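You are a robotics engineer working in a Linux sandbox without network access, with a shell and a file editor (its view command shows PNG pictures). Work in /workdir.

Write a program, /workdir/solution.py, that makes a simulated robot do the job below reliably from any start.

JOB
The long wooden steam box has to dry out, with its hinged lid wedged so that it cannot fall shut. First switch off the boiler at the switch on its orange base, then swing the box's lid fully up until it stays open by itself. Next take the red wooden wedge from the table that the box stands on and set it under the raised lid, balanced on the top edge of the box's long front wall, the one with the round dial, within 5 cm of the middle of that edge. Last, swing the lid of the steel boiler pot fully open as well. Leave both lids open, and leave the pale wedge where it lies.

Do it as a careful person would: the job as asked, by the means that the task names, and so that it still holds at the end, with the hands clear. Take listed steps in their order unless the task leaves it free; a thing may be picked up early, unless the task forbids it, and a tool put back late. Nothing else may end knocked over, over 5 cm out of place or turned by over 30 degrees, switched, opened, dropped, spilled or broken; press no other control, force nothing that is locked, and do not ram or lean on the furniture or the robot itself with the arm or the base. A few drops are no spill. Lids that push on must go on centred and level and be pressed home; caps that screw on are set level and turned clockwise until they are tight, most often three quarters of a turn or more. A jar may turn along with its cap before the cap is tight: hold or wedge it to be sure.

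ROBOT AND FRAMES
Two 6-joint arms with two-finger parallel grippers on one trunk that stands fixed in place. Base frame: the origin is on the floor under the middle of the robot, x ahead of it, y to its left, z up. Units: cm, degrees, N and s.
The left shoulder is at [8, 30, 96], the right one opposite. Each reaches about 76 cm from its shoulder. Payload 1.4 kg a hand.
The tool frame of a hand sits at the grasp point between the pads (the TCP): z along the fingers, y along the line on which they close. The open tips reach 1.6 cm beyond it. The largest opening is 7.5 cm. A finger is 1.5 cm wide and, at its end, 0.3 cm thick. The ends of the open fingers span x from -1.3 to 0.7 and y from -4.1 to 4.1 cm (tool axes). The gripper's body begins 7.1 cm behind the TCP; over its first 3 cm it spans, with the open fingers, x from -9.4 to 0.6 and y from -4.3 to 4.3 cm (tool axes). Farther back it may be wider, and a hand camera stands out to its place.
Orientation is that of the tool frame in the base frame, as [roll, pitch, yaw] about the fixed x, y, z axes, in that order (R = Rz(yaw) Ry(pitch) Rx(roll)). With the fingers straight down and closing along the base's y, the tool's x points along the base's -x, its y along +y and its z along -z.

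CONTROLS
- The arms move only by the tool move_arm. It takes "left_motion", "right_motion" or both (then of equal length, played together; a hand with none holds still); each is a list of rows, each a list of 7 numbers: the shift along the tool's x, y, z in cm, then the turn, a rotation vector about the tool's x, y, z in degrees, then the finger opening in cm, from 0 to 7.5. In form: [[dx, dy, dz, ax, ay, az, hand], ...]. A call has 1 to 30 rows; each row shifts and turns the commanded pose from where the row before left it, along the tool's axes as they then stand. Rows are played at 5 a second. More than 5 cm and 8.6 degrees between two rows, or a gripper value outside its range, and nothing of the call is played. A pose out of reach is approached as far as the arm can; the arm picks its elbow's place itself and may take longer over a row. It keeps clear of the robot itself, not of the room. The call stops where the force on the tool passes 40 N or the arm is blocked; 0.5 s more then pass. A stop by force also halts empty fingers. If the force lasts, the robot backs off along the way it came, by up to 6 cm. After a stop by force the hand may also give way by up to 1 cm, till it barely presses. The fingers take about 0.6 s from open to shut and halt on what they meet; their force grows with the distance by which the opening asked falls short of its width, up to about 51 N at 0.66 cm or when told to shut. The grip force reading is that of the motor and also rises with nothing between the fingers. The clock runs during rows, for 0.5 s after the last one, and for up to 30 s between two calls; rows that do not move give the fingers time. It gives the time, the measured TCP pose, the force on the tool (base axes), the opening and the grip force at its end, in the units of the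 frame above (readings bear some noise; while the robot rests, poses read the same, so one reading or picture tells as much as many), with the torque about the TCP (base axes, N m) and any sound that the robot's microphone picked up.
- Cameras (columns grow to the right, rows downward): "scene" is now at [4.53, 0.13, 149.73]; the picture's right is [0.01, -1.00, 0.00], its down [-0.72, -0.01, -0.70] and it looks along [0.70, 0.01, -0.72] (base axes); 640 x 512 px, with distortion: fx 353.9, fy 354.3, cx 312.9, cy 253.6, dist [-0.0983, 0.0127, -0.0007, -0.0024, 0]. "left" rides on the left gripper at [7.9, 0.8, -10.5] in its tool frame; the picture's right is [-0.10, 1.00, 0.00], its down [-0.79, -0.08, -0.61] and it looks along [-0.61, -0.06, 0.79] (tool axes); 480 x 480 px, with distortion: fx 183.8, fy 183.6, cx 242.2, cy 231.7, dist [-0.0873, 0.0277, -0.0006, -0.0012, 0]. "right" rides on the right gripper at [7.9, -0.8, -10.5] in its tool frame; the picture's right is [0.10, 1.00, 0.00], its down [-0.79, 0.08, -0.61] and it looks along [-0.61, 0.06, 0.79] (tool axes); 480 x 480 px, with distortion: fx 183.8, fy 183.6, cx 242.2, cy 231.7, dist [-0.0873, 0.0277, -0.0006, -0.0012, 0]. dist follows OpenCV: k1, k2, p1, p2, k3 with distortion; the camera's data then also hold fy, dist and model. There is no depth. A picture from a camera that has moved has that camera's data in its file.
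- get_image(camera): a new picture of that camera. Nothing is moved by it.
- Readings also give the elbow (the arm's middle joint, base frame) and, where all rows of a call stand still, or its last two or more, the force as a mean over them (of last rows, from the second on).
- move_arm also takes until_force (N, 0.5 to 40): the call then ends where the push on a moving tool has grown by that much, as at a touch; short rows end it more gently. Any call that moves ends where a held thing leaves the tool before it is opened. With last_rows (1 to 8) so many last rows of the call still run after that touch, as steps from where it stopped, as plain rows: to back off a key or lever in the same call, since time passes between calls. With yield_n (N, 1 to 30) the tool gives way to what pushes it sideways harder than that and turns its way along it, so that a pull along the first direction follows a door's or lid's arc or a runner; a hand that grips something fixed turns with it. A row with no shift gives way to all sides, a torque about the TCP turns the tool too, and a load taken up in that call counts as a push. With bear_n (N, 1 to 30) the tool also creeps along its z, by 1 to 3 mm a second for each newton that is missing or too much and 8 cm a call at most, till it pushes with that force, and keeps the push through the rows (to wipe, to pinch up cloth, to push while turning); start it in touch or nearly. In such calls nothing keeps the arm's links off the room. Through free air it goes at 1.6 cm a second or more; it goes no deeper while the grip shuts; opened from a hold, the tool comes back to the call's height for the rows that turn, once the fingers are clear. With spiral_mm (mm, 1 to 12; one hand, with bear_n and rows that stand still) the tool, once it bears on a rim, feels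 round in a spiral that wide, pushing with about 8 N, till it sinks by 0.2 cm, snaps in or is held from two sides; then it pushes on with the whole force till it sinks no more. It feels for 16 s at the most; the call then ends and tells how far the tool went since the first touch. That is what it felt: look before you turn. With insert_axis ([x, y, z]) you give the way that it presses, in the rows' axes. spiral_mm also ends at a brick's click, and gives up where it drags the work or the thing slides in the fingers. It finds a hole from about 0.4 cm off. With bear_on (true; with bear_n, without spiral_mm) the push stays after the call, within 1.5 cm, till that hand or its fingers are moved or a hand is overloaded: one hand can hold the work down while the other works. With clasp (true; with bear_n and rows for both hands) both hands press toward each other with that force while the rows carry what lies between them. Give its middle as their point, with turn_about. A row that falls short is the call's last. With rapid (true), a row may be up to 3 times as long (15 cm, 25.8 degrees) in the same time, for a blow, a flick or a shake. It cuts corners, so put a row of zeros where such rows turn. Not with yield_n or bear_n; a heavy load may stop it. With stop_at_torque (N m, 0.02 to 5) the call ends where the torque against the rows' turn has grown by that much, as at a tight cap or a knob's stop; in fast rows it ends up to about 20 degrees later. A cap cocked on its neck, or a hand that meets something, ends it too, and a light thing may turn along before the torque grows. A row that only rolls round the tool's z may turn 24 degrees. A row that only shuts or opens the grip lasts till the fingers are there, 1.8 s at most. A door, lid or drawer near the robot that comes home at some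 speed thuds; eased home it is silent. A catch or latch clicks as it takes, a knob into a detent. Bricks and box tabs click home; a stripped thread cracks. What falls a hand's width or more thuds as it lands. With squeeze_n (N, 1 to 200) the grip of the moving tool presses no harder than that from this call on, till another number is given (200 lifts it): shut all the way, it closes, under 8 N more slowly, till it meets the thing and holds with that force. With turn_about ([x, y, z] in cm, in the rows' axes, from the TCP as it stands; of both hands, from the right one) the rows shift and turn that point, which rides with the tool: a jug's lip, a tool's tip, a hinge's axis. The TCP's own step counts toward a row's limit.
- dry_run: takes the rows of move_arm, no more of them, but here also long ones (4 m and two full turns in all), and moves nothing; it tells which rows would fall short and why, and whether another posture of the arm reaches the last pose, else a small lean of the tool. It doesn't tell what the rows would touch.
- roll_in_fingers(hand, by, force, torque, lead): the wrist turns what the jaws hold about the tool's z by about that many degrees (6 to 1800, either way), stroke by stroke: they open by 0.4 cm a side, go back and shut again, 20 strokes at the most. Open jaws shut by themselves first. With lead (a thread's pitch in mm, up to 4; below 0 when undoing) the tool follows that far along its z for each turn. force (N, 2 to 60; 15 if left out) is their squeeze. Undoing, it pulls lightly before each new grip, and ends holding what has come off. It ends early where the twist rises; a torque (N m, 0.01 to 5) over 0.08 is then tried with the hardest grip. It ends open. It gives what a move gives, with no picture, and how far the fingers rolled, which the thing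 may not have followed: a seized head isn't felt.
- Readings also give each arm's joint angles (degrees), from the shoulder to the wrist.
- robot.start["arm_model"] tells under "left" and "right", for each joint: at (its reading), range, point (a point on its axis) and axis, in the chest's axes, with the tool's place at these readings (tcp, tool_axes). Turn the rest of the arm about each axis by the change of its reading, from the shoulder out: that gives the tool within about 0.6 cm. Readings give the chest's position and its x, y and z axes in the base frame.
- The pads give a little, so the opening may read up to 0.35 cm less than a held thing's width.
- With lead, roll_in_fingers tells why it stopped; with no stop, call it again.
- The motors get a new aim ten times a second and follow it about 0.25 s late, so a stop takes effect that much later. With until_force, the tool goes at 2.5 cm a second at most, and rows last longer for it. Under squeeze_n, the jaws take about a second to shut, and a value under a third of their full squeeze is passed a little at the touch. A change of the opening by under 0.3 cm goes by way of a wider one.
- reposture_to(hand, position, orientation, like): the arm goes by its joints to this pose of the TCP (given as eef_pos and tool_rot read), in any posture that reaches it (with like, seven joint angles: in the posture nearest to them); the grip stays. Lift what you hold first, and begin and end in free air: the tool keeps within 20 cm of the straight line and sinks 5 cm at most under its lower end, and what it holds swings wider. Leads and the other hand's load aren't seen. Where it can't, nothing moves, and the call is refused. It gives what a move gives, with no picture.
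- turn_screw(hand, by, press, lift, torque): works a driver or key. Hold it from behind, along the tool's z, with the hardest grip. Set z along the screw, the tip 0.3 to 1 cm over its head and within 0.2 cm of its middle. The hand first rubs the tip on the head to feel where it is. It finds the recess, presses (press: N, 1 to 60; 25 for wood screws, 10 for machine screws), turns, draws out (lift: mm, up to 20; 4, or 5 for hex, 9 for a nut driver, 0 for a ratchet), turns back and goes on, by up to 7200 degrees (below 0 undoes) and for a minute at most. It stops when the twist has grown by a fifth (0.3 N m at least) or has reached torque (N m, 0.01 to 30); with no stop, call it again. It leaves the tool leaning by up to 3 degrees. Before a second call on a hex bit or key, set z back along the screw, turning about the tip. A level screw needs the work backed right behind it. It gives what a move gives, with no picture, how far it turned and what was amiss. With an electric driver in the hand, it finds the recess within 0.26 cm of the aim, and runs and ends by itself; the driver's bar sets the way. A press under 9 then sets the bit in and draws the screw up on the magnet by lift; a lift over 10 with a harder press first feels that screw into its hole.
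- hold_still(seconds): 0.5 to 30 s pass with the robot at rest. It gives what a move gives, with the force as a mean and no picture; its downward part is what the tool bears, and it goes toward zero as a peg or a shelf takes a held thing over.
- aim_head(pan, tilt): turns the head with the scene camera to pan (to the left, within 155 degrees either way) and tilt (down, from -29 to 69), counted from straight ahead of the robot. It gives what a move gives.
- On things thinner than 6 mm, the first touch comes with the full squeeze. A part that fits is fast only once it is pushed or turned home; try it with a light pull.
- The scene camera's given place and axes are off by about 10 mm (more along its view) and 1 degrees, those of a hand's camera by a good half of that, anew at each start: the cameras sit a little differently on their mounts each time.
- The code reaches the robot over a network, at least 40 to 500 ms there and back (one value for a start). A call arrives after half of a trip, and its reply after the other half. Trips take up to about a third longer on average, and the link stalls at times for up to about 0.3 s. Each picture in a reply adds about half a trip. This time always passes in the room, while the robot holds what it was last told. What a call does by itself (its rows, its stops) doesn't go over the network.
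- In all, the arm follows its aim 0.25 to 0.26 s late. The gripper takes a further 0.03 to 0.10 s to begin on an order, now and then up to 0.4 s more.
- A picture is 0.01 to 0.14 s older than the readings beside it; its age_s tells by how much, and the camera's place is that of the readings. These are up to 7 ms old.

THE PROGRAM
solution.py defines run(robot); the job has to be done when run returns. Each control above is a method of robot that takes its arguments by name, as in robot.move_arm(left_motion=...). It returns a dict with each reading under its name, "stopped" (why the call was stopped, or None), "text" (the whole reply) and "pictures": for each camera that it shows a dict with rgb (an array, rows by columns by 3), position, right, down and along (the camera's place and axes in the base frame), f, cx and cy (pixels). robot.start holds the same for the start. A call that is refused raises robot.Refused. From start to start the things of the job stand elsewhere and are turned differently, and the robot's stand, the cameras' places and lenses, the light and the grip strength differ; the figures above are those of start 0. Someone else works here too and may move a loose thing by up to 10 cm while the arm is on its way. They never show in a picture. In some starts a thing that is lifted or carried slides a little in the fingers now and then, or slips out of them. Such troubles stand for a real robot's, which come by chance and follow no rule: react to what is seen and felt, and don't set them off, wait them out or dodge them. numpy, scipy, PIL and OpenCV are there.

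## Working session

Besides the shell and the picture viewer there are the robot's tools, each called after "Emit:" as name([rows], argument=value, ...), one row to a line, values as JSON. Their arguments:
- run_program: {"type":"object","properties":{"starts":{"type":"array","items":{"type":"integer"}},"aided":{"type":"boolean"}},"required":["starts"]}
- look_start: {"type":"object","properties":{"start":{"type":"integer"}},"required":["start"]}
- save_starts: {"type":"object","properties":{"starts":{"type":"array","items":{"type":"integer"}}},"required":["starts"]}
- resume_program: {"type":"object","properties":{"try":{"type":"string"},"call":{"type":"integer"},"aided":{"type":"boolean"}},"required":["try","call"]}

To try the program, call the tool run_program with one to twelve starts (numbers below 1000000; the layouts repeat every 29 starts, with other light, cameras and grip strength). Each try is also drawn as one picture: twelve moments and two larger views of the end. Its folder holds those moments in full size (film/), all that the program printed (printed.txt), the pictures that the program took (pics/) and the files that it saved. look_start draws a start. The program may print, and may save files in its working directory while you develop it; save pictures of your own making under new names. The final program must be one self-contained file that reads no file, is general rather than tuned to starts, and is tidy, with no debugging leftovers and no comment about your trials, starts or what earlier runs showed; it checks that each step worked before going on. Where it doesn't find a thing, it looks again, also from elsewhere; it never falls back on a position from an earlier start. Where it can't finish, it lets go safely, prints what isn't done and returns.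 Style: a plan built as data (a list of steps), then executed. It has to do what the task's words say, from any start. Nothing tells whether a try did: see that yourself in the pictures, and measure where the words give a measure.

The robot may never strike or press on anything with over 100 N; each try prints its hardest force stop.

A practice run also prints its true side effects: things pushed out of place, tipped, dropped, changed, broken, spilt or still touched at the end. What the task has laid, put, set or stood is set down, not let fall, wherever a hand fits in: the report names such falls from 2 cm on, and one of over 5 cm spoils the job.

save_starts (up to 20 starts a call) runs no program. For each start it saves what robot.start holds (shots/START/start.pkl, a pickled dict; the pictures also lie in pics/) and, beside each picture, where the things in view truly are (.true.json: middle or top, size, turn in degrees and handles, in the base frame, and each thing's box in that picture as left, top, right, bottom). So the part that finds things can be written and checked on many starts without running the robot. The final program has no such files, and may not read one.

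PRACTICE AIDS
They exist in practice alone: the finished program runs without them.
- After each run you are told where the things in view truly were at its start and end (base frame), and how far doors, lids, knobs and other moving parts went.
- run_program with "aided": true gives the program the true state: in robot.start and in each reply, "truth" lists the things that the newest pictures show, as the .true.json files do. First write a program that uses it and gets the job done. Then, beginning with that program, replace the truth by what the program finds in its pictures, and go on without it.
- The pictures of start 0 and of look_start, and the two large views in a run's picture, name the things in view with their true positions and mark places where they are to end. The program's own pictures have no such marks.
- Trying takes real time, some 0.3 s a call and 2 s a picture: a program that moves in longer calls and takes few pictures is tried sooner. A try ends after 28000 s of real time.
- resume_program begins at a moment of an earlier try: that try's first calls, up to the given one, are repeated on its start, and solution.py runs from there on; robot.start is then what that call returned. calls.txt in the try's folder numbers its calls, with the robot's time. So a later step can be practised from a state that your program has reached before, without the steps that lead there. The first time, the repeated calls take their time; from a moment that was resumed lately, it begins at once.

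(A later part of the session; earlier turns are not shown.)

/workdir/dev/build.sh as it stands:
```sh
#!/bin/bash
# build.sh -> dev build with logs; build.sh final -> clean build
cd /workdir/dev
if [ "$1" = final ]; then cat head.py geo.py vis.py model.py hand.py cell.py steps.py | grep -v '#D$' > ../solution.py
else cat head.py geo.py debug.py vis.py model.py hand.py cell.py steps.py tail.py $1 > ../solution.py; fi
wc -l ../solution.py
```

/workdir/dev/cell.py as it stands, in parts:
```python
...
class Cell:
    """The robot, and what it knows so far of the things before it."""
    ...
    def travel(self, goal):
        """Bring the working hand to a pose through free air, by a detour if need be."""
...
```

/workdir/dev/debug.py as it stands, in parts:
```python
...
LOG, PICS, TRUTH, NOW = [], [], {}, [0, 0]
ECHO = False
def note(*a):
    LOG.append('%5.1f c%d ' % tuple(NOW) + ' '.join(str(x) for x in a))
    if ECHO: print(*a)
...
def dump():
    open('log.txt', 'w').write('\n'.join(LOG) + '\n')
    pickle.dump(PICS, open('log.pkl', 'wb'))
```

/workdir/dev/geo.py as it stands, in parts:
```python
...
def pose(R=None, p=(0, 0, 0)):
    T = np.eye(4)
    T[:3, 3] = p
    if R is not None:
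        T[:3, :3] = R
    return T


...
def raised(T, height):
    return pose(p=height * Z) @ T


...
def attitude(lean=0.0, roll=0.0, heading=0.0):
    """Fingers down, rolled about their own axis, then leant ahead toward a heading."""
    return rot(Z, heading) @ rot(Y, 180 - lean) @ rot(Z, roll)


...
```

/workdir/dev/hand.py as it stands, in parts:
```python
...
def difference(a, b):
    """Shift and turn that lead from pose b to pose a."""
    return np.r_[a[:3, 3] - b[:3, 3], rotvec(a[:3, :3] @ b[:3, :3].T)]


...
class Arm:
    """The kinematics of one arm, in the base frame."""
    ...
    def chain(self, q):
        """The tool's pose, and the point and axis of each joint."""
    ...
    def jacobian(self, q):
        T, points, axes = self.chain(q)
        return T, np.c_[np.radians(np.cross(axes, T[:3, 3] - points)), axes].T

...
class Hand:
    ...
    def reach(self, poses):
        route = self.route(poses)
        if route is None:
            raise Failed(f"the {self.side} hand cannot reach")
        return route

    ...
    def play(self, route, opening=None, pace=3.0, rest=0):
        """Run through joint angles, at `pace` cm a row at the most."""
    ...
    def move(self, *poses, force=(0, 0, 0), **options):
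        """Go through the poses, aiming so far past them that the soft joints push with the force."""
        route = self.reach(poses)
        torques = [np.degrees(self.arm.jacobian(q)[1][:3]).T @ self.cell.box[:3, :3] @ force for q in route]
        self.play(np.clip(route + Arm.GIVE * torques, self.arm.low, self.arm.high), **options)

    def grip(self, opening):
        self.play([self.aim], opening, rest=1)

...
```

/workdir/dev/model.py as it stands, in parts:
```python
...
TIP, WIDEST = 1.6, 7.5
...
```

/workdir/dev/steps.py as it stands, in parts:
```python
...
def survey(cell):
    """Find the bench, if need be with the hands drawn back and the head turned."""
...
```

```bash
cd /workdir/dev && cat cell.py && cat model.py
```

```text
# ------------------------------------------------------------ the work cell

Wedge = namedtuple("Wedge", "shape pose")


class Cell:
    """The robot, and what it knows so far of the things before it."""

    def __init__(self, robot):
        self.robot, self.readings = robot, robot.start
        self.box = np.eye(4)     # in the base frame
        self.boiler = np.eye(4)  # like all else, in the box's frame
        self.switch = SWITCH_ON
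        self.angles = {BOX_LID: 0.0, POT_LID: 0.0}
        self.wedge = None
        self.hands = [Hand(self, side) for side in ("left", "right")]
        self.hand = self.hands[0]

    def call(self, control, **arguments):
        try:
            self.readings = getattr(self.robot, control)(**arguments)
        except self.robot.Refused as refusal:
            raise Failed(f"{control} was refused: {refusal}") from refusal
        called(self)  #D
        return self.readings

    def frame(self, lid):
        return self.boiler if lid is POT_LID else np.eye(4)

    def lid_solids(self, lid):
        return moved(lid.solids, self.frame(lid) @ lid.swing(self.angles[lid]))

    def box_solids(self):
        return BOX + self.lid_solids(BOX_LID)

    def boiler_solids(self):
        return moved(BOILER + [lever(self.switch)], self.boiler) + self.lid_solids(POT_LID)

    def solids(self):
        return self.box_solids() + self.boiler_solids()

    # -- looking

    def scene(self):
        view = View(self.robot.get_image(camera="scene")["pictures"]["scene"])
        view.blockers = [solid.moved(inv(view.pose)) for hand in self.hands for solid in hand.solids()]
        return view

    def overview(self):
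        """A picture from the head, and where it was taken from."""
        view = self.scene()
        camera, score = find_camera(view, self.solids(), inv(self.box) @ view.pose, 1.3, 1.3)
        note('overview', keep('scene', view, self.solids(), camera), round(score, 2))  #D
        if score < 0.4:
            raise Failed("the head's camera does not make out the bench")
        return view, camera

    def fit_boiler(self, view, camera, shift, turn):
        motion, score = register(view, self.boiler_solids(), camera, self.boiler[:3, 3],
                                 (shift, shift, 0), (0, 0, turn), self.box_solids(), wide=shift > 1)
        self.boiler = motion @ self.boiler
        note('boiler', round(score, 2), self.boiler[:2, 3], rotvec(self.boiler[:3, :3])[2:])  #D
        return score

    def look(self, held=None):
        """A picture from the working hand, and where it was taken from. The hand learns from it."""
        hand = self.hand
        view = hand.picture()
        if held:
            view.blockers.append(held.shape.moved(inv(hand.mount) @ held.pose))
        fits = []
        for shift, turn in [(0.35, 0.9)] * bool(hand.sightings) + [(1.3, 2.5), (2, 4)]:
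            camera, score = find_camera(view, self.solids(), hand.pose @ hand.mount, shift, turn)
            fits.append((camera, score - 0.07 * len(fits)))
            if score > 0.5:
                break
        camera, score = max(fits, key=lambda fit: fit[1])
        note('look', keep(hand.side, view, self.solids(), camera), [round(f[1], 2) for f in fits], difference(camera @ inv(hand.mount), hand.pose))  #D
        if score < 0.3:
            raise Failed(f"the {hand.side} camera does not make out the bench")
        hand.learn(camera)
        if gap(camera[None, :3, 3], self.boiler_solids()) < gap(camera[None, :3, 3], BOX[:1]) + 5:
            self.fit_boiler(view, camera, 0.2, 0.7)
        return view, camera

    def glance(self):
        """Like look, for places too near to show much of the bench: the hand is trusted to know where it is."""
        return self.hand.picture(), self.hand.pose @ self.hand.mount

    def sights(self):
        """A look from the working hand, then one from the head; one that shows too little is left out."""
        for source in (self.look, self.overview):
            with contextlib.suppress(Failed):
                yield source()

    # -- getting about

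    def nearest_hands(self, place):
        return sorted(self.hands, key=lambda hand: np.linalg.norm(hand.arm.points[1] - apply(self.box, place)))

    def choose(self, place, ways):
        """Set a hand to work at a place. `ways` yields (way, its poses); the first within reach is returned."""
        trunk = [TRUNK.moved(inv(self.box))]
        for hand in self.nearest_hands(place):
            n = 0  #D
            for way, poses in ways(self, hand):
                n += 1  #D
                route = hand.route(poses)
                if route and all(hand.clearance(q, trunk) > 0 for q in route):
                    note('chose', hand.side, n, np.min(route, 0).round(), np.max(route, 0).round())  #D
                    if hand is not self.hand:
                        self.rest()
                        self.hand = hand
                        self.look()
                    return way
        raise Failed("neither hand reaches there")

    def travel(self, goal):
        """Bring the working hand to a pose through free air, by a detour if need be."""
        hand, ends = self.hand, (self.hand.pose, goal)
        obstacles = self.solids() + [TRUNK.moved(inv(self.box))]
        obstacles += [s.moved(inv(self.box)) for other in self.hands if other is not hand for s in other.solids()]
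        if self.wedge:
            obstacles.append(self.wedge.shape.moved(self.wedge.pose))
        for shift in DETOURS:
            route = hand.route([hand.within_reach(pose(p=shift) @ end) for end in ends if any(shift)] + [goal])
            if route:
                gaps = [hand.clearance(q, obstacles) for a, b in zip([hand.aim] + route, route)
                        for q in np.linspace(a, b, 2 + int(np.abs(b - a).max() / 4))]
                if min(gaps) > min(3, gaps[0], gaps[-1]) - 0.4:
                    note('travel', shift, np.array([gaps[0], min(gaps), gaps[-1]]))  #D
                    return hand.play(route)
        raise Failed(f"the {hand.side} hand has no free way")

    def rest(self):
        """Draw the working hand back to its own side, clear of everything."""
        if np.abs(self.hand.aim - self.hand.arm.home).max() > 1:
            self.travel(inv(self.box) @ pose(attitude(20), (33, 30 * self.hand.outward, 98)))


DETOURS = [(0, 0, 0), (-3, 0, 3), (0, 0, 7), (-7, 0, 0), (-7, 0, 9), (0, 0, 15), (-14, 0, 4)]


def find_bench(cell, view):
    """Place the box and the boiler from a picture of the head's camera. Returns whether both were seen."""
    cell.boiler = pose(p=BOILER_SIDE)
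    solids, guesses = cell.solids(), []
    for hues, mark in ((YELLOWS, LABEL), (ORANGES, apply(cell.boiler, BOILER_FACE))):
        for pixels in view.blobs(hues, 25):
            spot = view.at_height(pixels, view.pose, TABLE_HEIGHT + mark[2]).mean(0)
            if np.linalg.norm(spot[:2]) < 100:
                bearing = math.degrees(math.atan2(spot[1], spot[0]))
                boxes = [pose(rot(Z, bearing + turn), spot) @ pose(p=-mark) for turn in range(-72, 73, 6)]
                guesses.append(max(((Outline(view, solids, inv(box) @ view.pose, 8).score(7), inv(box) @ view.pose)
                                    for box in boxes), key=lambda guess: guess[0]))
    fits = []
    for _, camera in sorted(guesses, key=lambda guess: -guess[0])[:4]:
        motion, _ = register(view, solids, camera, np.array([5, -10, 8]), (2.5, 2.5, 1), (1, 1, 4))
        fits.append(find_camera(view, cell.box_solids() + moved(cell.boiler_solids(), np.eye(4), False),
                                inv(motion) @ camera, 1, 1))
        if fits[-1][1] > 0.65:
            break
    camera, score = max(fits, key=lambda fit: fit[1], default=(None, 0))
    note('bench', [round(g[0], 2) for g in guesses], [round(f[1], 2) for f in fits])  #D
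    if score < 0.5:
        return False
    box = view.pose @ inv(camera)
    cell.box = pose(rot(Z, math.degrees(math.atan2(box[1, 0], box[0, 0]))), (*box[:2, 3], TABLE_HEIGHT))
    return cell.fit_boiler(view, camera, 3, 6) > 0.4


def spot_wedge(cell, view, camera):
    """The red wedge in a picture, on whichever surface of the bench it lies; else None."""
    solids, best, best_merit = cell.solids(), None, 0.0
    for pixels in view.blobs(REDS, 40):
        pixels = pixels[::1 + len(pixels) // 400]
        rays = view.rays(pixels) @ camera[:3, :3].T
        depth = cast(solids, camera[:3, 3], rays)[0]
        for level, area, tilt in SURFACES:
            points = view.at_height(pixels, camera, level + 1)
            middle = points.mean(0)
            spread, axes = np.linalg.eigh(np.cov(points[:, :2].T))
            hidden = np.mean(depth < np.linalg.norm(points - camera[:3, 3], axis=1) - 1)
            if area.distance(middle[None])[0] > 2 or hidden > 0.4 or not 1.1 < math.sqrt(spread[1]) < 5:
                continue
            heading = math.degrees(math.atan2(-axes[0, 1], axes[1, 1]))
            for shape, end in itertools.product(WEDGE_LYING, (0, 180)):
                guess = pose(rot(Z, heading + end), (*middle[:2], level)) @ pose(p=(0, 0.8, 0))
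                motion, score = register(view, [shape.moved(guess)], camera, middle,
                                         (1.2, 1.2, 0.1 + 0.05 * tilt), (tilt, tilt, 8), solids)
                covered = np.isfinite(shape.moved(motion @ guess).hit(camera[:3, 3], rays)[0]).mean()
                quiet('wedge?', level, WEDGE_LYING.index(shape), end, round(score, 2), round(covered, 2))  #D
                if score > 0.4 and covered > 0.6 and score + covered > best_merit:
                    best, best_merit = Wedge(shape, motion @ guess), score + covered
    if best: note('wedge', keep('wedge', view, [best.shape.moved(best.pose)] + moved(solids, np.eye(4), False), camera), round(best_merit, 2), WEDGE_LYING.index(best.shape), best.pose[:3, 3], rotvec(best.pose[:3, :3]), 'true', true_wedge())  #D
    return best


def seen_wedge(cell):
    return next(filter(None, (spot_wedge(cell, *sight) for sight in cell.sights())), None)


def seen_angle(cell, frame, shapes, backdrop):
    """The angle of a moving part, as that of its shapes which a picture bears out best."""
    backdrop = moved(backdrop, np.eye(4), traced=False)
    for view, camera in cell.sights():
        outlines = {angle: Outline(view, solids + backdrop, inv(frame) @ camera, 2) for angle, solids in shapes.items()}
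        sizes = [len(outline) for outline in outlines.values()]
        score, angle = max((outline.score(), angle) for angle, outline in outlines.items())
        note('angle', angle, round(score, 2), min(sizes), max(sizes), [int(100 * o.score()) for o in outlines.values()])  #D
        if score > 0.45 and min(sizes) > 0.15 * max(sizes):
            return angle
    raise Failed("no camera shows how it stands")

# ---------------------------------------------------- the things, in cm
# The box's frame has its origin on the table under the middle of the front wall, x into the box
# and y along it. The boiler's frame has its origin on the table under the pot, x away from the switch.

PINE, PLY, BEECH, TABLE = (240, 215, 180), (200, 160, 115), (235, 175, 115), (220, 190, 150)
YELLOW, WHITE, BLACK, GREY = (250, 215, 40), (255, 255, 255), (35, 32, 32), (55, 55, 58)
ORANGE, RED, PADAUK = (240, 115, 45), (225, 45, 45), (180, 65, 45)
STEEL, DULL_STEEL = (150, 150, 152), (130, 125, 125)
YELLOWS = (19, 125, 110), (30, 255, 255)
ORANGES = (8, 150, 90), (13, 255, 255)
REDS = (0, 130, 50), (9, 255, 255)

TABLE_HEIGHT, TABLE_EDGE = 72.4, -6.1
WALL_HEIGHT, WALL_THICKNESS = 12.6, 1.8
LABEL, BOILER_FACE = np.array([0, 12, 7.6]), np.array([-8, 0, 5.5])
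BOILER_SIDE = (12, -41, 0)  # where its short hose has the boiler stand, give or take a few cm
SWITCH_PIVOT, SWITCH_ON, SWITCH_OFF = np.array([-13.0, 0, 4.8]), 23, -27

BOX = [
    block((0, WALL_THICKNESS), (-26, 26), (0, WALL_HEIGHT), PLY),
    block((22.2, 24), (-26, 26), (0, WALL_HEIGHT), PLY),
    block((1.8, 22.2), (-26, -24.2), (0, WALL_HEIGHT), PLY),
    block((1.8, 22.2), (24.2, 26), (0, WALL_HEIGHT), PLY),
    block((1, 23), (-25, 25), (0, WALL_THICKNESS), PLY, traced=False),
    block((-0.03, 0), (6, 18), (6.36, 8.8), YELLOW),
    block((-0.1, 0), (-22.95, -17.05), (6.25, 9), BLACK),
    rod((0, -11, 7.14), (-1.87, -11, 7.14), 3.2, BLACK, sides=32),
    rod((0, -11, 7.14), (-1.9, -11, 7.14), 3.05, WHITE, sides=32),
    block((TABLE_EDGE, 29), (-54.9, 27.1), (-2.2, 0), TABLE),
]
BOILER = [
    rod((0, 0, 6), (0, 0, 21.5), 7.97, DULL_STEEL, sides=40),
    rod((0, 0, 0.3), (0, 0, 6.3), 9.95, ORANGE, sides=32),
    block((-11.4, -5), (-5.8, 5.8), (0.3, 8.8), ORANGE),
    block((-12.95, -11), (-2.45, 2.45), (1, 8.6), BLACK),
]
# The wedge's frame is on its sole, under its centre of mass, with y toward the thick end.
WEDGE = Solid([(x, y, z) for x in (-1.5, 1.5)
               for y, z in ((3.65, 0), (3.65, 2.2), (-6.35, 0), (-6.35, 0.22))], PADAUK)
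WEDGE_LYING = [WEDGE, WEDGE.moved(pose(rot(Z, 5.6) @ rot(Y, 90), (-0.74, 0, 1.5)))]  # flat, or on its side
# Where it can lie (the table, the front wall, the rack in the box): height, extent and how far out of level.
SURFACES = [(level, block(xs, ys, (level, level + 2)), tilt) for level, xs, ys, tilt in (
    (0, (TABLE_EDGE, 29), (-54.9, 27.1), 1),
    (WALL_HEIGHT, (0.8, 1.0), (-26, 26), 1),
    (3.2, (3, 21), (-23, 23), 10))]


class Lid:
    """A hinged lid with a bar handle, described shut in its owner's frame."""

    def __init__(self, plate, front, underside, hinge, bar, posts, radius, colour, travel, weight, friction, leans):
        self.front, self.underside, self.radius, self.travel = front, underside, radius, travel
        self.weight, self.friction = weight, friction  # as torques about the hinge, in N cm
        self.leans = leans                             # (angle, lean): keeps the lower finger off the rim
        self.leeway = max(posts - 3, 0)                # how far from its middle the bar may be lifted
        self.hinge, self.bar = np.array(hinge, float), np.array(bar, float)
        self.solids = plate + [rod(self.bar - (posts + radius) * Y, self.bar + (posts + radius) * Y, radius, colour)]
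        self.solids += [rod((bar[0], y, underside + 0.3), (bar[0], y, bar[2]), 0.5, colour) for y in (-posts, posts)]

    def swing(self, angle):
        return about(self.hinge, rot(Y, angle))

    def torque(self, angle):
        return self.weight * math.cos(math.radians(angle)) + self.friction


BOX_LID = Lid([block((0, 24), (-26, 26), (12.8, 14.5), PINE)]
              + [block((20.1, 24), (y, y + 5), (14.5, 14.65), STEEL) for y in (-20, 15)],
              front=0, underside=12.7, hinge=(24.35, 0, 14.5), bar=(3.05, 0, 18.1),
              posts=6, radius=0.65, colour=BEECH, travel=105, weight=150, friction=40, leans=[(0, 50), (7, 47), (22, 56)])
POT_LID = Lid([rod((0, 0, 21.5), (0, 0, 22.1), 8.05, STEEL, sides=40)],
              front=-8.05, underside=21.5, hinge=(8.8, 0, 22.1), bar=(-3.75, 0, 25.4),
              posts=2.45, radius=0.5, colour=BLACK, travel=110, weight=11, friction=6, leans=[(0, 42), (15, 33), (26, 44)])


def lever(angle):
    return block((-3.5, 0), (-1, 1), (-0.36, 0.36), RED).moved(pose(rot(Y, angle), SWITCH_PIVOT))


TIP, WIDEST = 1.6, 7.5
# Cross-sections of a finger: z, from x, to x, and its inner and outer face.
FINGER = [(TIP, -0.55, 0.6, 0.02, 0.3), (-0.8, -1.7, 0.6, -0.15, 0.65), (-4.0, -4.2, 0.62, -0.05, 1.82),
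          (-7.1, -9.0, 0.62, 0.0, 2.0)]


def fingers(opening, pad=0.0, colour=None, sections=FINGER):
    return [Solid([(x, side * (opening / 2 + y), z + pad) for z, x0, x1, inner, outer in pair
                   for x in (x0 - pad, x1 + pad) for y in (inner - pad, outer + pad)], colour)
            for side in (1, -1) for pair in zip(sections, sections[1:])]


PALM = [block((-9.6, 1), (-4.6, 4.6), (-10, -5.6)), rod((-4.4, 0, -9), (-4.4, 0, -20), 3.6, sides=8)]
HAND_CAMERA = block((6, 11), (-3, 3), (-13.8, -8.8))
TRUNK = block((-20, 11), (-35, 35), (0, 97))
LINK_RADIUS = 4.0


@functools.lru_cache(maxsize=None)
def hand_points(opening):
    return wireframe(fingers(opening) + PALM + [HAND_CAMERA])
```

```bash
cd /workdir/dev && cat vis.py && cat debug.py tail.py lg.sh show.py lib.py sub.py
```

```text
# ------------------------------------------------------------------ vision

OPPONENT = np.array([[1 / 3, 1 / 3, 1 / 3], [1.2, -1.2, 0], [0.6, 0.6, -1.2]], np.float32)
BACKDROP = (140, 145, 155)


class View:
    """One picture with its lens, its reported place and the robot's parts that block it."""

    def __init__(self, picture):
        self.rgb = np.ascontiguousarray(picture["rgb"], np.uint8)
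        self.K = np.array([[picture["f"], 0, picture["cx"]],
                           [0, picture.get("fy", picture["f"]), picture["cy"]], [0, 0, 1.0]])
        self.dist = np.array(picture.get("dist", np.zeros(5)), float)
        axes = np.array([picture["right"], picture["down"], picture["along"]]).T
        self.pose = pose(Rotation.from_matrix(axes).as_matrix(), picture["position"])
        self.blockers = []
        smooth = cv2.GaussianBlur(self.rgb.astype(np.float32), (0, 0), 0.7) @ OPPONENT.T
        self.slopes = [cv2.Sobel(smooth, -1, dx, 1 - dx, scale=1 / 8) for dx in (1, 0)]

    def pixels(self, points):
        """Picture coordinates of points given in the camera's frame."""
        depth = np.maximum(points[..., 2], 0.5)
        x, y = points[..., 0] / depth, points[..., 1] / depth
        k1, k2, p1, p2, k3 = self.dist
        r2 = np.minimum(x * x + y * y, 1.2 * (self.K[0, 2] ** 2 + self.K[1, 2] ** 2) / self.K[0, 0] ** 2)
        radial = 1 + r2 * (k1 + r2 * (k2 + r2 * k3))
        bent = np.stack([x * radial + 2 * p1 * x * y + p2 * (r2 + 2 * x * x),
                         y * radial + 2 * p2 * x * y + p1 * (r2 + 2 * y * y)], -1)
        return bent * self.K.diagonal()[:2] + self.K[:2, 2]

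    def rays(self, pixels):
        flat = cv2.undistortPointsIter(np.array(pixels, float).reshape(-1, 1, 2), self.K, self.dist,
                                       None, None, (cv2.TERM_CRITERIA_COUNT, 20, 0))[:, 0]
        return unit(np.c_[flat, np.ones(len(flat))])

    def at_height(self, pixels, camera, z):
        """Where the pixels' rays meet the level z, for a camera at the given pose."""
        rays = self.rays(pixels) @ camera[:3, :3].T
        return camera[:3, 3] + rays * ((z - camera[2, 3]) / np.minimum(rays[:, 2:], -1e-3))

    def blobs(self, hues, least):
        """The pixels of each patch of a colour, given as its lowest and highest hue, saturation and value."""
        hsv = cv2.cvtColor(cv2.GaussianBlur(self.rgb, (0, 0), 0.7), cv2.COLOR_RGB2HSV)
        mask = cv2.morphologyEx(cv2.inRange(hsv, *hues), cv2.MORPH_CLOSE, np.ones((3, 3), np.uint8))
        count, labels, stats, _ = cv2.connectedComponentsWithStats(mask)
        return [np.argwhere(labels == k)[:, ::-1] for k in range(1, count) if stats[k, cv2.CC_STAT_AREA] >= least]

    def shows(self, points, border=4):
        pixels = self.pixels(points)
        size = np.array(self.rgb.shape[1::-1])
        return ((points[:, 2] > 0.4 * np.linalg.norm(points, axis=1))
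                & np.all((pixels > border) & (pixels < size - 1 - border), 1))


def cast(solids, origin, rays):
    """Depth and shaded colour along rays; the colour is NaN on a body without one."""
    depth = np.full(len(rays), np.inf)
    colour = np.tile(np.array(BACKDROP, float), (len(rays), 1))
    for solid in solids:
        reach, normals = solid.hit(origin, rays)
        nearer = reach < depth
        depth[nearer] = reach[nearer]
        colour[nearer] = np.multiply(solid.colour or np.nan, 0.85 + 0.2 * normals[nearer, 2:])
    return depth, colour


class Outline:
    """The edges of some bodies as a camera would see them, with the colour step across each."""

    def __init__(self, view, solids, camera, spacing=5.0):
        self.view, self.camera = view, camera
        eye, to_camera = camera[:3, 3], inv(camera)
        a, b, n1, n2 = np.concatenate([s.edges for s in solids if s.traced]).transpose(1, 0, 2)
        facing1, facing2 = (((eye - a) * n).sum(1) > 0 for n in (n1, n2))
        drawn = (facing1 != facing2) | (facing1 & ((n1 * n2).sum(1) < 0.7))
        a, b = a[drawn], b[drawn]
        counts = np.ceil(np.linalg.norm(b - a, axis=1) / 0.15).astype(int)
        edge = np.repeat(np.arange(len(a)), counts)
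        share = np.concatenate([(np.arange(n) + 0.5) / n for n in counts])
        points = a[edge] + share[:, None] * (b - a)[edge]
        seen = apply(to_camera, points)
        run = view.pixels(apply(to_camera, points + ((b - a) / counts[:, None])[edge])) - view.pixels(seen)
        length = np.linalg.norm(run, axis=1) * view.shows(seen)
        picked = np.diff(np.floor(np.cumsum(length) / spacing), prepend=0) > 0
        points, seen, normals = points[picked], seen[picked], unit(run[picked] @ [[0, 1], [-1, 0]])
        steps, good = np.zeros((len(points), 3)), np.zeros(len(points), bool)
        if len(points):
            pixels = view.pixels(seen)
            rays = view.rays(np.r_[pixels, pixels + 1.5 * normals, pixels - 1.5 * normals])
            depth, colour = cast(solids, eye, rays @ camera[:3, :3].T)
            depth = np.minimum(depth, cast(view.blockers, np.zeros(3), rays)[0])[:len(points)]
            _, ahead, behind = np.split(colour, 3)
            steps = np.nan_to_num((ahead - behind) @ OPPONENT.T)
            good = (depth > np.linalg.norm(seen, axis=1) - 0.15) & (np.linalg.norm(steps, axis=1) > 22)
        self.points, self.normals, self.steps = points[good], normals[good], steps[good]
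        self.pixels = view.pixels(seen[good])

    def __len__(self):
        return len(self.points)

    def match(self, offsets):
        """How well the picture shows each edge at some offsets from its place: 0 to 1, and the slope."""
        where = (self.pixels[:, None] + offsets).astype(np.float32)
        slope = sum(cv2.remap(image, where, None, cv2.INTER_LINEAR) * self.normals[:, None, k:k + 1]
                    for k, image in enumerate(self.view.slopes))
        size = np.linalg.norm(self.steps, axis=1, keepdims=True)
        along = np.maximum(np.einsum("nkc,nc->nk", slope, self.steps / size), 0)
        agreement = along / (np.linalg.norm(slope, axis=2) + 1e-6)
        return agreement * along ** 2 / (along ** 2 + (1.5 + 0.06 * size) ** 2), along

    def score(self, slack=1.5):
        """The share of the outline that the picture bears out."""
        if len(self) < 8:
            return 0.0
        offsets = np.arange(-slack, slack + 0.1, 0.75)[:, None] * self.normals[:, None]
        return float(self.match(offsets)[0].max(1).mean())

    def nearest_edges(self, span):
        """For each point, the offset along its normal to the likeliest edge, and its weight."""
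        offsets = np.arange(-span, span + 0.1, 0.5)
        quality, slope = self.match(offsets[:, None] * self.normals[:, None])
        peak = (slope[:, 1:-1] > slope[:, :-2]) & (slope[:, 1:-1] >= slope[:, 2:])
        merit = peak * quality[:, 1:-1] * np.exp(-0.5 * (offsets[1:-1] / span) ** 2)
        rows, best = np.arange(len(self)), merit.argmax(1)
        before, at, after = (slope[rows, best + k] for k in range(3))
        between = 0.25 * (before - after) / np.minimum(before - 2 * at + after, -1e-6)
        return offsets[best + 1] + np.clip(between, -0.5, 0.5), merit[rows, best]

    def flow(self, motion, values):
        """Pixels moved for each unit of each of the values that place the bodies."""
        back = inv(self.camera) @ inv(motion(values))
        return np.stack([self.view.pixels(apply(back @ motion(values + 0.01 * e), self.points)) - self.pixels
                         for e in np.eye(len(values))], -1) / 0.01


def search(outline, flow, rng, reach=48, cell=2):
    """Likely placements of an outline, found by annealed sampling from a unit normal prior."""
    ticks = np.arange(-reach, reach + 1, cell)
    grid = np.stack(np.meshgrid(ticks, ticks, indexing="ij"), -1).reshape(-1, 2)
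    sharp = outline.match(grid)[0].reshape(len(outline), len(ticks), len(ticks)).astype(np.float32)
    wide = ndimage.gaussian_filter(ndimage.maximum_filter(sharp, (1, 3, 3)), (0, 0.8, 0.8))
    size = flow.shape[2]
    flat = flow.reshape(-1, size)
    rows = np.arange(len(outline))
    tries = rng.normal(size=(6000, size)) * 1.2
    for table, jitter, kept in ((wide, 3, 300), (wide, 2, 200), (wide + sharp, 1.2, 150),
                                (wide + sharp, 0.7, 100), (wide + sharp, 0.5, 50), (wide + sharp, 0.3, 1)):
        moves = (tries @ flat.T).reshape(len(tries), -1, 2)
        cells = np.clip((moves + reach) / cell + 0.5, 0, len(ticks) - 1).astype(np.int16)
        merit = table[rows, cells[..., 0], cells[..., 1]].mean(1) - 0.002 * (tries ** 2).sum(1)
        best = tries[np.argsort(-merit)[:kept]]
        spread = np.linalg.cholesky(np.linalg.inv(flat.T @ flat / len(outline) / jitter ** 2 + 4 * np.eye(size)))
        tries = np.r_[best, np.repeat(best, 10, 0) + rng.normal(size=(10 * kept, size)) @ spread.T]
    return best[0]


def register(view, solids, camera, centre, shift, turn, fixed=(), wide=True):
    """Fit bodies to a picture.

    They may be off by about `shift` along and `turn` about the axes through `centre`; `fixed`
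    bodies stay put as their backdrop. Returns the motion that fits them and the fit's score.
    """
    sigma = np.r_[np.broadcast_to(shift, 3), np.broadcast_to(turn, 3)]

    def motion(values):
        return pose(p=(values * sigma)[:3]) @ about(centre, rot((values * sigma)[3:]))

    def outline_at(values, spacing):
        back = inv(motion(values))
        return Outline(view, solids + moved(fixed, back, False), back @ camera, spacing)

    values = np.zeros(6)
    spacing = float(np.clip(len(outline_at(values, 4)) / 100, 1.5, 8))
    outline = outline_at(values, spacing)
    if wide and len(outline) >= 8:
        values = search(outline, outline.flow(motion, values), np.random.default_rng(0))
    for span in (6, 4, 3, 2, 2):
        outline = outline_at(values, spacing)
        if len(outline) < 8:
            return np.eye(4), 0.0
        offsets, quality = outline.nearest_edges(span)
        J = np.einsum("nd,ndk->nk", outline.normals, outline.flow(motion, values))
        change = np.zeros(6)
        for _ in range(5):
            weight = 0.5 * quality / (1 + ((offsets - J @ change) / (0.35 * span)) ** 2)
            change = np.linalg.solve((J.T * weight) @ J + np.eye(6), (J.T * weight) @ offsets - values)
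        values = values + change
    return motion(values), outline_at(values, spacing).score()


def find_camera(view, solids, guess, shift, turn, wide=True):
    """The camera's pose in the frame of some bodies, and the fit's score."""
    motion, score = register(view, solids, guess, guess[:3, 3], shift, turn, wide=wide)
    return inv(motion) @ guess, score


import pickle, time
np.set_printoptions(suppress=True, precision=2, linewidth=200)
LOG, PICS, TRUTH, NOW = [], [], {}, [0, 0]
ECHO = False
def note(*a):
    LOG.append('%5.1f c%d ' % tuple(NOW) + ' '.join(str(x) for x in a))
    if ECHO: print(*a)
def quiet(*a):
    LOG.append('        . ' + ' '.join(str(x) for x in a))
def keep(name, view, solids, camera):
    PICS.append((name, dict(rgb=view.rgb, K=view.K, dist=view.dist, blockers=[s.corners for s in view.blockers]), [(s.corners, s.colour, s.traced) for s in solids], camera))
    return '#%d' % (len(PICS) - 1)
def called(cell):
    r = cell.readings
    NOW[0] = r.get('time_s', 0); NOW[1] += 1
    TRUTH.update({x['name']: x for x in r.get('truth') or []})
    if r.get('heard') or r.get('stopped'): note('!!', r.get('heard'), r.get('stopped'))
def true_now(lid):
    return TRUTH.get('steam box lid' if lid is BOX_LID else 'boiler lid', {}).get('now')
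def true_wedge():
    if 'padauk wedge' not in TRUTH or 'steam box lid' not in TRUTH: return None
    c, w = TRUTH['steam box lid'], TRUTH['padauk wedge']
    B = pose(rot(Z, math.degrees(math.atan2(-c['axis'][0], c['axis'][1]))), c['pivot']) @ pose(p=(-24.35, 13, -14.5))
    W = inv(B) @ pose(rot(Z, w['yaw']), w['centre']) @ pose(p=(0, 1.35, -1.1))
    return np.r_[W[:3, 3], rotvec(W[:3, :3])[2], w['tilt']]
def dump():
    open('log.txt', 'w').write('\n'.join(LOG) + '\n')
    pickle.dump(PICS, open('log.pkl', 'wb'))

_run = run
def run(robot):
    try: _run(robot)
    finally: dump()
#!/bin/bash
sed -E 's/ +/ /g; s/; the commanded pose is now the measured one//' /workdir/runs/$1/log.txt | grep -v '^ \.' | grep -v ' boiler 0\| calib ' | cut -c1-${2:-190}
exec(open('/workdir/dev/lib.py').read())
import glob
def load(run):
    return pickle.load(open(glob.glob(f'/workdir/runs/{int(run):03d}_*')[0]+'/log.pkl','rb'))
def unpack(e):
    n,d,sol,cam=e; K=d['K']
    v=View(dict(rgb=d['rgb'],f=K[0,0],fy=K[1,1],cx=K[0,2],cy=K[1,2],dist=d['dist'],right=X,down=Y,along=Z,position=0*X))
    v.blockers=[Solid(c) for c in d['blockers']]
    return v,[Solid(*s) for s in sol],cam
if __name__=='__main__':
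    L=load(sys.argv[1]); ims=[]
    for i in sys.argv[2].split(','):
        v,sol,cam=unpack(L[int(i)]); ims.append(lab(overlay(v,sol,cam,float(sys.argv[4]) if len(sys.argv)>4 else 1,L[int(i)][0]!='scene' and v.rgb.shape[1]==480),'#'+i))
    montage(ims,int(sys.argv[3]))
import sys,pickle,json,time,os
sys.path.insert(0,"/workdir/dev")
for f in('geo.py','debug.py','vis.py','model.py','hand.py','cell.py','steps.py'):
    if os.path.exists('/workdir/dev/'+f): exec(compile(open('/workdir/dev/'+f).read(),f,'exec'))
from mont import *
np.set_printoptions(suppress=True,precision=2,linewidth=200)
def read_pose(r, side):
    return pose(Rotation.from_euler('xyz', r[side + '_tool_rot'], degrees=True).as_matrix(), r[side + '_eef_pos'])
def start(s): return pickle.load(open(f'/workdir/shots/{s}/start.pkl','rb'))
def truth(s):
    T={}
    for c in ('scene','left','right'):
        for t in json.load(open(f'/workdir/shots/{s}/pics/000_{c}.true.json'))['things']: T[t['name']]=t
    c=T['steam box lid']; yaw=math.degrees(math.atan2(-c['axis'][0],c['axis'][1]))
    B=pose(rot(Z,yaw),(*c['centre'][:2],72.4))@pose(p=(-11.95,0,0))
    w=T['padauk wedge']; W=inv(B)@pose(rot(Z,w['yaw']),(*w['centre'][:2],72.4))@pose(p=(0,1.35,0))
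    return B,W
def overlay(view,solids,cam,k=2,flip=True):
    o=Outline(view,solids,cam,3); im=cv2.resize(view.rgb,None,fx=k,fy=k,interpolation=cv2.INTER_CUBIC)
    if len(o):
      q=o.match(np.linspace(-1.5,1.5,5)[:,None]*o.normals[:,None])[0].max(1)
      for p,w in zip(o.pixels,q): cv2.circle(im,tuple(int(v) for v in ((p+.5)*k)),1,(0,255,0) if w>.4 else (255,0,255),-1)
    return np.ascontiguousarray(im[::-1,::-1]) if flip else im
class Fake:
    class Refused(Exception): pass
    def __init__(s,k): s.start=start(k)
    def get_image(s,camera): return s.start
import os
os.chdir('/workdir/dev')
def sub(f,a,b):
    s=open(f).read(); assert s.count(a)==1,(f,a,s.count(a)); open(f,'w').write(s.replace(a,b))
```

```bash
cd /workdir/dev && ls ../runs && ./lg.sh 009_start12 200 | head -150
```

```text
003_start0
004_start0
005_start0
006_start0
007_start0
008_start0
008_start18
008_start26
009_start1
009_start12
009_start17
009_start47
009_start6
009_start9
 0.0 c0 == find the steam box and the boiler
 0.0 c0 bench [0.75, 0.48, 0.64, 0.31] [0.71]
 0.0 c0 look #0 [0.72] [-2.63 0.33 0.1 -0.21 2.41 -1.71]
 0.0 c0 == switch off the boiler
 0.0 c0 chose right 1 [ 21. 8. 129. -23. 105. 16.] [ 24. 29. 136. -6. 107. 18.]
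 0.0 c0 look #1 [0.71] [-0.33 0.03 0.05 0.36 1.4 -0.39]
 0.0 c0 travel (0, 0, 0) [6.67 4.58 5.32]
 9.3 c1 look #2 [0.77] [ 0.49 -0.25 -0.52 -1.82 0.63 -0.4 ]
 11.9 c2 look #3 [0.7] [0.1 0.12 0.09 0.01 0.41 0.02]
 16.6 c6 settled [ 0.15 -0.02 0.05 0.08 -0.34 -0.09] dq [-0.08 0.4 0.09 0.25 -0.2 -0.2 ]
 18.7 c7 !! click None
 18.7 c7 press 1 [-0.26 -0.03 0.02 -0.05 0.86 0.2 ] 0.1
 22.7 c9 look #4 [0.76] [ 0.09 -0.02 0.12 0.13 -0.12 0.07]
 22.7 c9 angle -27 0.69 37 58 [11, 68]
 22.7 c9 == swing the box's lid fully up
 22.7 c9 chose left 1 [ 6. -1. 52. -29. 91. -89.] [ 17. 52. 144. -11. 103. -77.]
 22.7 c9 travel (0, 0, 0) [6.17 6.17 7.96]
 26.4 c10 look #5 [0.71] [-0.03 0.04 -0.01 -0.07 0.22 -0.06]
 26.4 c10 travel (-3, 0, 3) [4.02 4.02 5.05]
 31.8 c11 look #6 [0.68] [-0.03 -0.09 -0.12 0.8 0.6 0.25]
 33.9 c12 look #7 [0.61] [ 0.02 -0.05 0.02 0.12 0.18 0.03]
 35.2 c13 settled [-0.09 -0.11 0.04 0.03 -0.1 -0.04] dq [-0.37 0.75 -0.6 -0.5 -0.47 -0.29]
 36.8 c14 look #8 [0.59] [ 0.05 -0.05 -0.01 -0.06 0.24 0.08]
 38.3 c15 settled [-0.15 -0.13 0.04 -0.04 0.09 -0.11] dq [-0.35 0.67 -0.74 -0.2 -0.21 -0.33]
 41.1 c16 lid 0 0.0 -0.0 F 8.9 lag -0.3 [ 0.4 -0.1 0.2 0.1 -1.2 -0.1] 7.43 [-2.1, -0.8, -10.5]
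 42.0 c17 lid 4 3.5 -0.0 F 8.6 lag -0.0 [ 0.3 -0.1 -0.1 0.2 -1.2 0. ] 7.43 [-4.0, -0.4, -10.5]
 43.0 c18 lid 9 7.4 -0.0 F 8.5 lag 0.1 [ 0.1 -0. -0.2 0.2 -0.6 0.1] 7.43 [-3.3, -0.6, -13.8]
 44.5 c19 !! thud stopped in row 2 (left hand): the arm was blocked (hand on something outside)
 48.0 c20 lid 13 12.3 -0.0 F 8.7 lag -0.5 [-0.5 0.1 0.9 1.3 -1.8 1.1] 7.35 [-19.2, -0.9, -1.6]
 49.2 c21 lid 9 19.1 -0.0 F 8.4 lag -4.5 [ 1.4 0.1 4.3 0.8 -9.3 1.4] 7.44 [-13.9, -0.4, -1.9]
 50.6 c22 lid 4 21.2 -0.0 F 7.1 lag -6.6 [ 2.6 -0.1 6.1 0.6 -12.1 1.4] 7.44 [-8.0, -1.3, 1.8]
 52.1 c23 lid 0 15.5 -0.0 F 5.7 lag -5.8 [ 2.7 -0.2 5.2 0.6 -10.6 1. ] 7.43 [-10.2, -0.2, 1.0]
 55.8 c24 !! thud None
 55.8 c24 FAILED swing the box's lid fully up the left arm was stopped: stopped in row 2 (left hand): the arm was blocked (hand on something outside)
 57.3 c25 == swing the box's lid fully up
 57.3 c25 chose left 1 [ 6. -2. 53. -31. 90. -88.] [ 17. 52. 144. -12. 103. -77.]
 57.3 c25 travel (0, 0, 0) [7.78 5.05 5.05]
 58.4 c26 look #9 [0.68] [-0.01 -0.03 -0.06 0.12 0.05 -0.06]
 60.4 c27 look #10 [0.68] [-0.02 0.05 -0.09 0.15 0.1 -0.01]
 65.0 c32 settled [ 1.69 -0.33 1.96 -1.63 -6.29 -0.03] dq [ 0.17 -1.24 1.34 6.99 -1. 1.85]
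 66.5 c33 look #11 [0.68] [-0.02 -0.11 0.06 0.38 -0.13 0.43]
 71.3 c38 settled [ 0.9 -0.13 2.78 -0.17 -4.76 0.84] dq [-2.34 3.95 1.18 3.25 -3.24 1.46]
 74.7 c39 lid 0 -0.0 -0.0 F 8.9 lag -3.1 [ 1.1 -0.3 2.9 0.6 -5.5 0.5] 7.48 [-16.6, -0.9, 1.3]
 76.1 c40 !! None stopped in row 2 (left hand): the arm was blocked (hand on something outside)
 78.7 c41 lid 4 0.0 -0.0 F 8.9 lag -1.5 [ 1. -0.3 1.2 0.2 -3.8 -0.3] 7.48 [-4.2, -1.6, -9.9]
 80.1 c42 lid 0 -0.0 -0.0 F 7.9 lag -3.0 [ 1.1 -0.3 2.8 -0. -4.2 -0.2] 7.48 [-8.4, -0.5, 3.9]
 84.3 c43 FAILED swing the box's lid fully up the left arm was stopped: stopped in row 2 (left hand): the arm was blocked (hand on something outside)
 85.7 c44 == swing the box's lid fully up
 85.7 c44 chose left 1 [ 6. -2. 53. -31. 90. -88.] [ 17. 52. 144. -12. 102. -77.]
 85.7 c44 travel (0, 0, 0) [8.35 5.05 5.05]
 86.7 c45 look #12 [0.69] [ 0.01 -0.07 -0.02 -0.02 0. -0.02]
 88.8 c46 look #13 [0.63] [-0.01 0.03 -0.01 0.12 0.06 -0.03]
 91.8 c49 settled [ 0.1 -0.04 0.11 -0.19 -0.29 -0.01] dq [ 0.15 0.82 -0.29 1.97 -0.3 0.79]
 93.4 c50 look #14 [0.6] [ 0.04 0.05 -0.04 -0.07 0.12 0.06]
 97.2 c54 settled [ 0.17 -0.04 0.06 -0.07 -0.09 -0.2 ] dq [ 0.07 0.38 0.12 1.44 -0.26 1. ]
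100.7 c55 !! None stopped in row 12 (left hand): the arm was blocked (hand on something outside)
103.9 c56 !! None stopped in row 11 (left hand): the arm was blocked (hand on something outside)
103.9 c56 FAILED swing the box's lid fully up the left arm was stopped: stopped in row 11 (left hand): the arm was blocked (hand on something outside)
105.3 c57 == swing the box's lid fully up
105.3 c57 chose left 1 [ 6. -2. 53. -31. 90. -88.] [ 17. 52. 144. -12. 102. -77.]
105.3 c57 travel (0, 0, 0) [2.57 2.57 5.05]
106.2 c58 look #15 [0.67] [-0.01 0.26 -0.1 0.15 0.06 0.32]
108.2 c59 look #16 [0.62] [-0.01 -0.08 0.01 0. 0.06 -0.12]
112.9 c64 settled [ 0.35 -0.1 0.36 -0.49 -1.02 0.1 ] dq [-0.34 0.61 -0.05 2.65 -1. 0.41]
114.5 c65 look #17 [0.59] [ 0.06 -0.03 0.07 -0.01 -0.01 0.03]
119.2 c70 settled [ 0.22 -0.08 0.12 -0.08 -0.33 0.02] dq [-0.19 0.72 0.14 1.64 -0.97 0.73]
122.6 c71 !! None stopped in row 12 (left hand): the arm was blocked (hand on something outside)
125.9 c72 !! None stopped in row 11 (left hand): the arm was blocked (hand on something outside)
125.9 c72 FAILED swing the box's lid fully up the left arm was stopped: stopped in row 11 (left hand): the arm was blocked (hand on something outside)
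127.3 c73 travel (0, 0, 0) [2.66 2.66 7.96]
130.7 c74 == review
130.7 c74 look #18 [0.74] [-0.1 -0.01 0.01 -0. 0.25 -0.03]
130.7 c74 angle -27 0.69 42 44 [10, 68]
```

```bash
cd /workdir/dev && cat > ex4.py <<'EOF'

def run(robot):
    global ECHO
    try:
        cell = Cell(robot); survey(cell); hand = cell.hand
        for lean, mode, rows in ((60, 'force', 1), (60, 'cart', 1), (60, 'force', 3), (60,'wrist',1), (35, 'force', 1)):
            hand.aim = hand.joints
            top = pose(attitude(lean, 90), (2.5, 14, 16)) @ pose(p=(0, 0, -TIP))
            hand.grip(0.6)
            cell.travel(raised(top, 3)); hand.move(top)
            touch = raised(top, -1.4); hand.move(touch)
            q0 = hand.aim.copy()
            note('==', lean, mode, rows)
            for k in range(1, 60):
                if mode == 'force':
                    q = q0 + Arm.GIVE * (np.degrees(hand.arm.jacobian(q0)[1][:3]).T @ (-Z * (4 + 0.4 * k * rows)))
                elif mode == 'cart':
                    q = hand.reach([raised(touch, -4 - 0.4 * k * rows)])[0]
                else:
                    q = q0 + np.eye(6)[3] * (6 + k * 1.0)
                before = hand.joints
                try:
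                    hand.play([q], pace=0.9)
                except Failed as f:
                    d = difference(hand.arm.chain(q)[0], hand.arm.chain(before)[0])
                    note('STOP', f, 'lead', q - before, d, np.linalg.norm(d[:3]).round(2), np.linalg.norm(d[3:]).round(2)); print(LOG[-3]); print(LOG[-1]); print(cell.readings['text'][:400])
                    break
                d = difference(hand.arm.chain(q)[0], hand.arm.chain(hand.joints)[0])
                note('lead', q - hand.joints, d, np.linalg.norm(d[:3]).round(2), np.linalg.norm(d[3:]).round(2), cell.readings[hand.side + '_ft_force'])
            hand.move(raised(top, 5)); note('free', hand.aim - hand.joints)
    finally: dump()
EOF
./build.sh ex4.py; cat ../runs/009_start12/calls.txt | head -40
```

```text
1276 ../solution.py
1 0.1 s get_image
2 4.9 s get_image
3 6.1 s get_image
4 9.3 s move_arm
5 9.3 s get_image
6 11.9 s move_arm
7 11.9 s get_image
8 14.2 s move_arm
9 15.0 s move_arm
10 15.8 s move_arm
11 16.6 s move_arm
12 18.7 s move_arm
13 20.9 s move_arm
14 22.7 s move_arm
15 22.8 s get_image
16 26.4 s move_arm
17 26.4 s get_image
18 31.8 s move_arm
19 31.9 s get_image
20 33.9 s move_arm
21 34.0 s get_image
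22 35.2 s move_arm
23 36.8 s move_arm
24 36.9 s get_image
25 38.3 s move_arm
26 41.1 s move_arm
27 42.0 s move_arm
28 43.0 s move_arm
29 44.5 s move_arm
30 48.0 s move_arm
31 49.2 s move_arm
32 50.6 s move_arm
33 52.1 s move_arm
34 55.8 s move_arm
35 57.3 s move_arm
36 58.4 s move_arm
37 58.4 s get_image
38 60.4 s move_arm
39 60.5 s get_image
40 61.9 s move_arm
```

Emit:
run_program(starts=[12], aided=true)

```text
start 12: the program ran to its end; ended at 103 s after 106 calls; force stops 1, the hardest at 46 N; side effects: none; picture: runs/010_start12/film.png
truly, at the start (base frame, cm): steam boiler switch middle [47.9, -18.0, 77.9], turned to 50.0 degrees (shut 0.0, open 50.0); steam box lid middle [62.9, 23.0, 86.0], turned to -0.0 degrees (shut 0.0, open 105.0); padauk wedge middle [46.2, 30.2, 73.5], turned 0.0 degrees; boiler lid middle [62.7, -18.0, 94.7], turned to -0.0 degrees (shut 0.0, open 110.0); pine wedge middle [46.5, -10.8, 73.5], turned 0.0 degrees
truly, at the end (base frame, cm): steam boiler switch middle [47.9, -18.0, 77.9], turned to 50.0 degrees (shut 0.0, open 50.0); steam box lid middle [62.9, 23.0, 86.0], turned to -0.0 degrees (shut 0.0, open 105.0); padauk wedge middle [46.2, 30.2, 73.5], turned 0.0 degrees; boiler lid middle [62.7, -18.0, 94.7], turned to -0.0 degrees (shut 0.0, open 110.0); pine wedge middle [46.5, -10.8, 73.5], turned 0.0 degrees
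truly, parts that move: steam boiler switch turns from 0 (shut) to 50 (open) degrees: 50 at the start, 50 to 50 on the way, 50 at the end; steam box lid turns from 0 (shut) to 105 (open) degrees: -0 at the start, -0 to -0 on the way, -0 at the end; boiler lid turns from 0 (shut) to 110 (open) degrees: -0 at the start, -0 to -0 on the way, -0 at the end
39.0, 0.0, 140.3, -84.1, 85.0, -89.8]
left_elbow: [24.52, 31.74, 116.57]
right_eef_pos: [39.81, -30.0, 88.45]
right_tool_rot: [-179.6, 0.3, -179.5]
right_ft_force: [-0.5, -1.1, 
 52.7 c46 lead [-0.12  3.83  2.73 10.96 -1.32  2.11] [-5.31 -0.74 -8.17 -3.94 17.41  0.34] 9.77 17.85 [-2.9, 0.7, 9.1]
 54.2 c47 STOP the left arm was stopped: stopped in row 2 (left hand): the arm was blocked (hand on something outside); the commanded pose is now the measured one lead [-0.12  4.21  3.03 12.44 -1.42  2.37] [-6.1  -0.84 -9.02 -4.39 19.56  0.47] 10.92 20.05
time_s: 54.2
left_eef_pos: [52.2, 37.28, 89.99]
left_tool_rot: [115.5, -0.1, 91.0]
left_ft_force: [0.0, -0.7, 0.7]
left_moment: [0.05, -0.09, -0.03]
left_gripper_width: 0.47
left_gripper_force: 0.0
left_joint angles: [-4.8, 18.4, 0.0, 140.6, -43.5, 86.7, -91.7]
left_elbow: [16.37, 30.98, 120.94]
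right_eef_pos: [39.81, -30.0, 88.45]
right_tool_rot: [-179.6, 0.3, -179.5]
right_ft_force: [-0.5, -0.2,
 71.0 c67 lead [0.08 2.77 3.49 9.74 0.04 1.38] [-5.45 -0.51 -7.25 -2.38 15.96  0.85] 9.08 16.16 [3.2, 0.7, 5.1]
 72.2 c68 STOP the left arm was stopped: stopped in row 1 (left hand): the arm was blocked (hand on something outside); the commanded pose is now the measured one lead [ 0.08  2.77  3.49 10.74  0.04  1.38] [-5.77 -0.54 -7.52 -2.45 16.96  0.86] 9.5 17.16
time_s: 72.2
left_eef_pos: [52.3, 37.1, 89.92]
left_tool_rot: [120.5, -0.5, 89.7]
left_ft_force: [-0.1, -0.1, 0.2]
left_moment: [0.03, -0.11, -0.04]
left_gripper_width: 0.48
left_gripper_force: 0.0
left_joint angles: [-4.8, 16.3, 0.0, 137.2, -32.9, 85.8, -93.0]
left_elbow: [15.42, 30.52, 121.13]
right_eef_pos: [39.81, -30.0, 88.45]
right_tool_rot: [-179.6, 0.3, -179.5]
right_ft_force: [0.4, -0.6, 
100.2 c102 lead [ 0.36  4.81  4.78 11.3  -2.57  1.73] [-8.25 -1.65 -8.21 -4.65 20.71  0.11] 11.75 21.22 [-1.5, 0.8, 13.3]
101.5 c103 STOP the left arm was stopped: stopped in row 1 (left hand): the arm was blocked (hand on something outside); the commanded pose is now the measured one lead [ 0.36  4.94  4.88 11.64 -2.63  1.79] [-8.5  -1.69 -8.37 -4.78 21.27  0.15] 12.05 21.8
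time_s: 101.5
left_eef_pos: [52.96, 37.61, 89.71]
left_tool_rot: [141.5, -0.1, 91.9]
left_ft_force: [-0.6, -0.2, 0.9]
left_moment: [0.07, -0.09, -0.04]
left_gripper_width: 0.51
left_gripper_force: 0.1
left_joint angles: [-4.5, 18.5, 0.0, 115.1, 7.9, 88.5, -92.1]
left_elbow: [16.25, 31.0, 120.9]
right_eef_pos: [39.81, -30.0, 88.46]
right_tool_rot: [-179.6, 0.3, -179.5]
right_ft_force: [0.2, 0.0, -0
```

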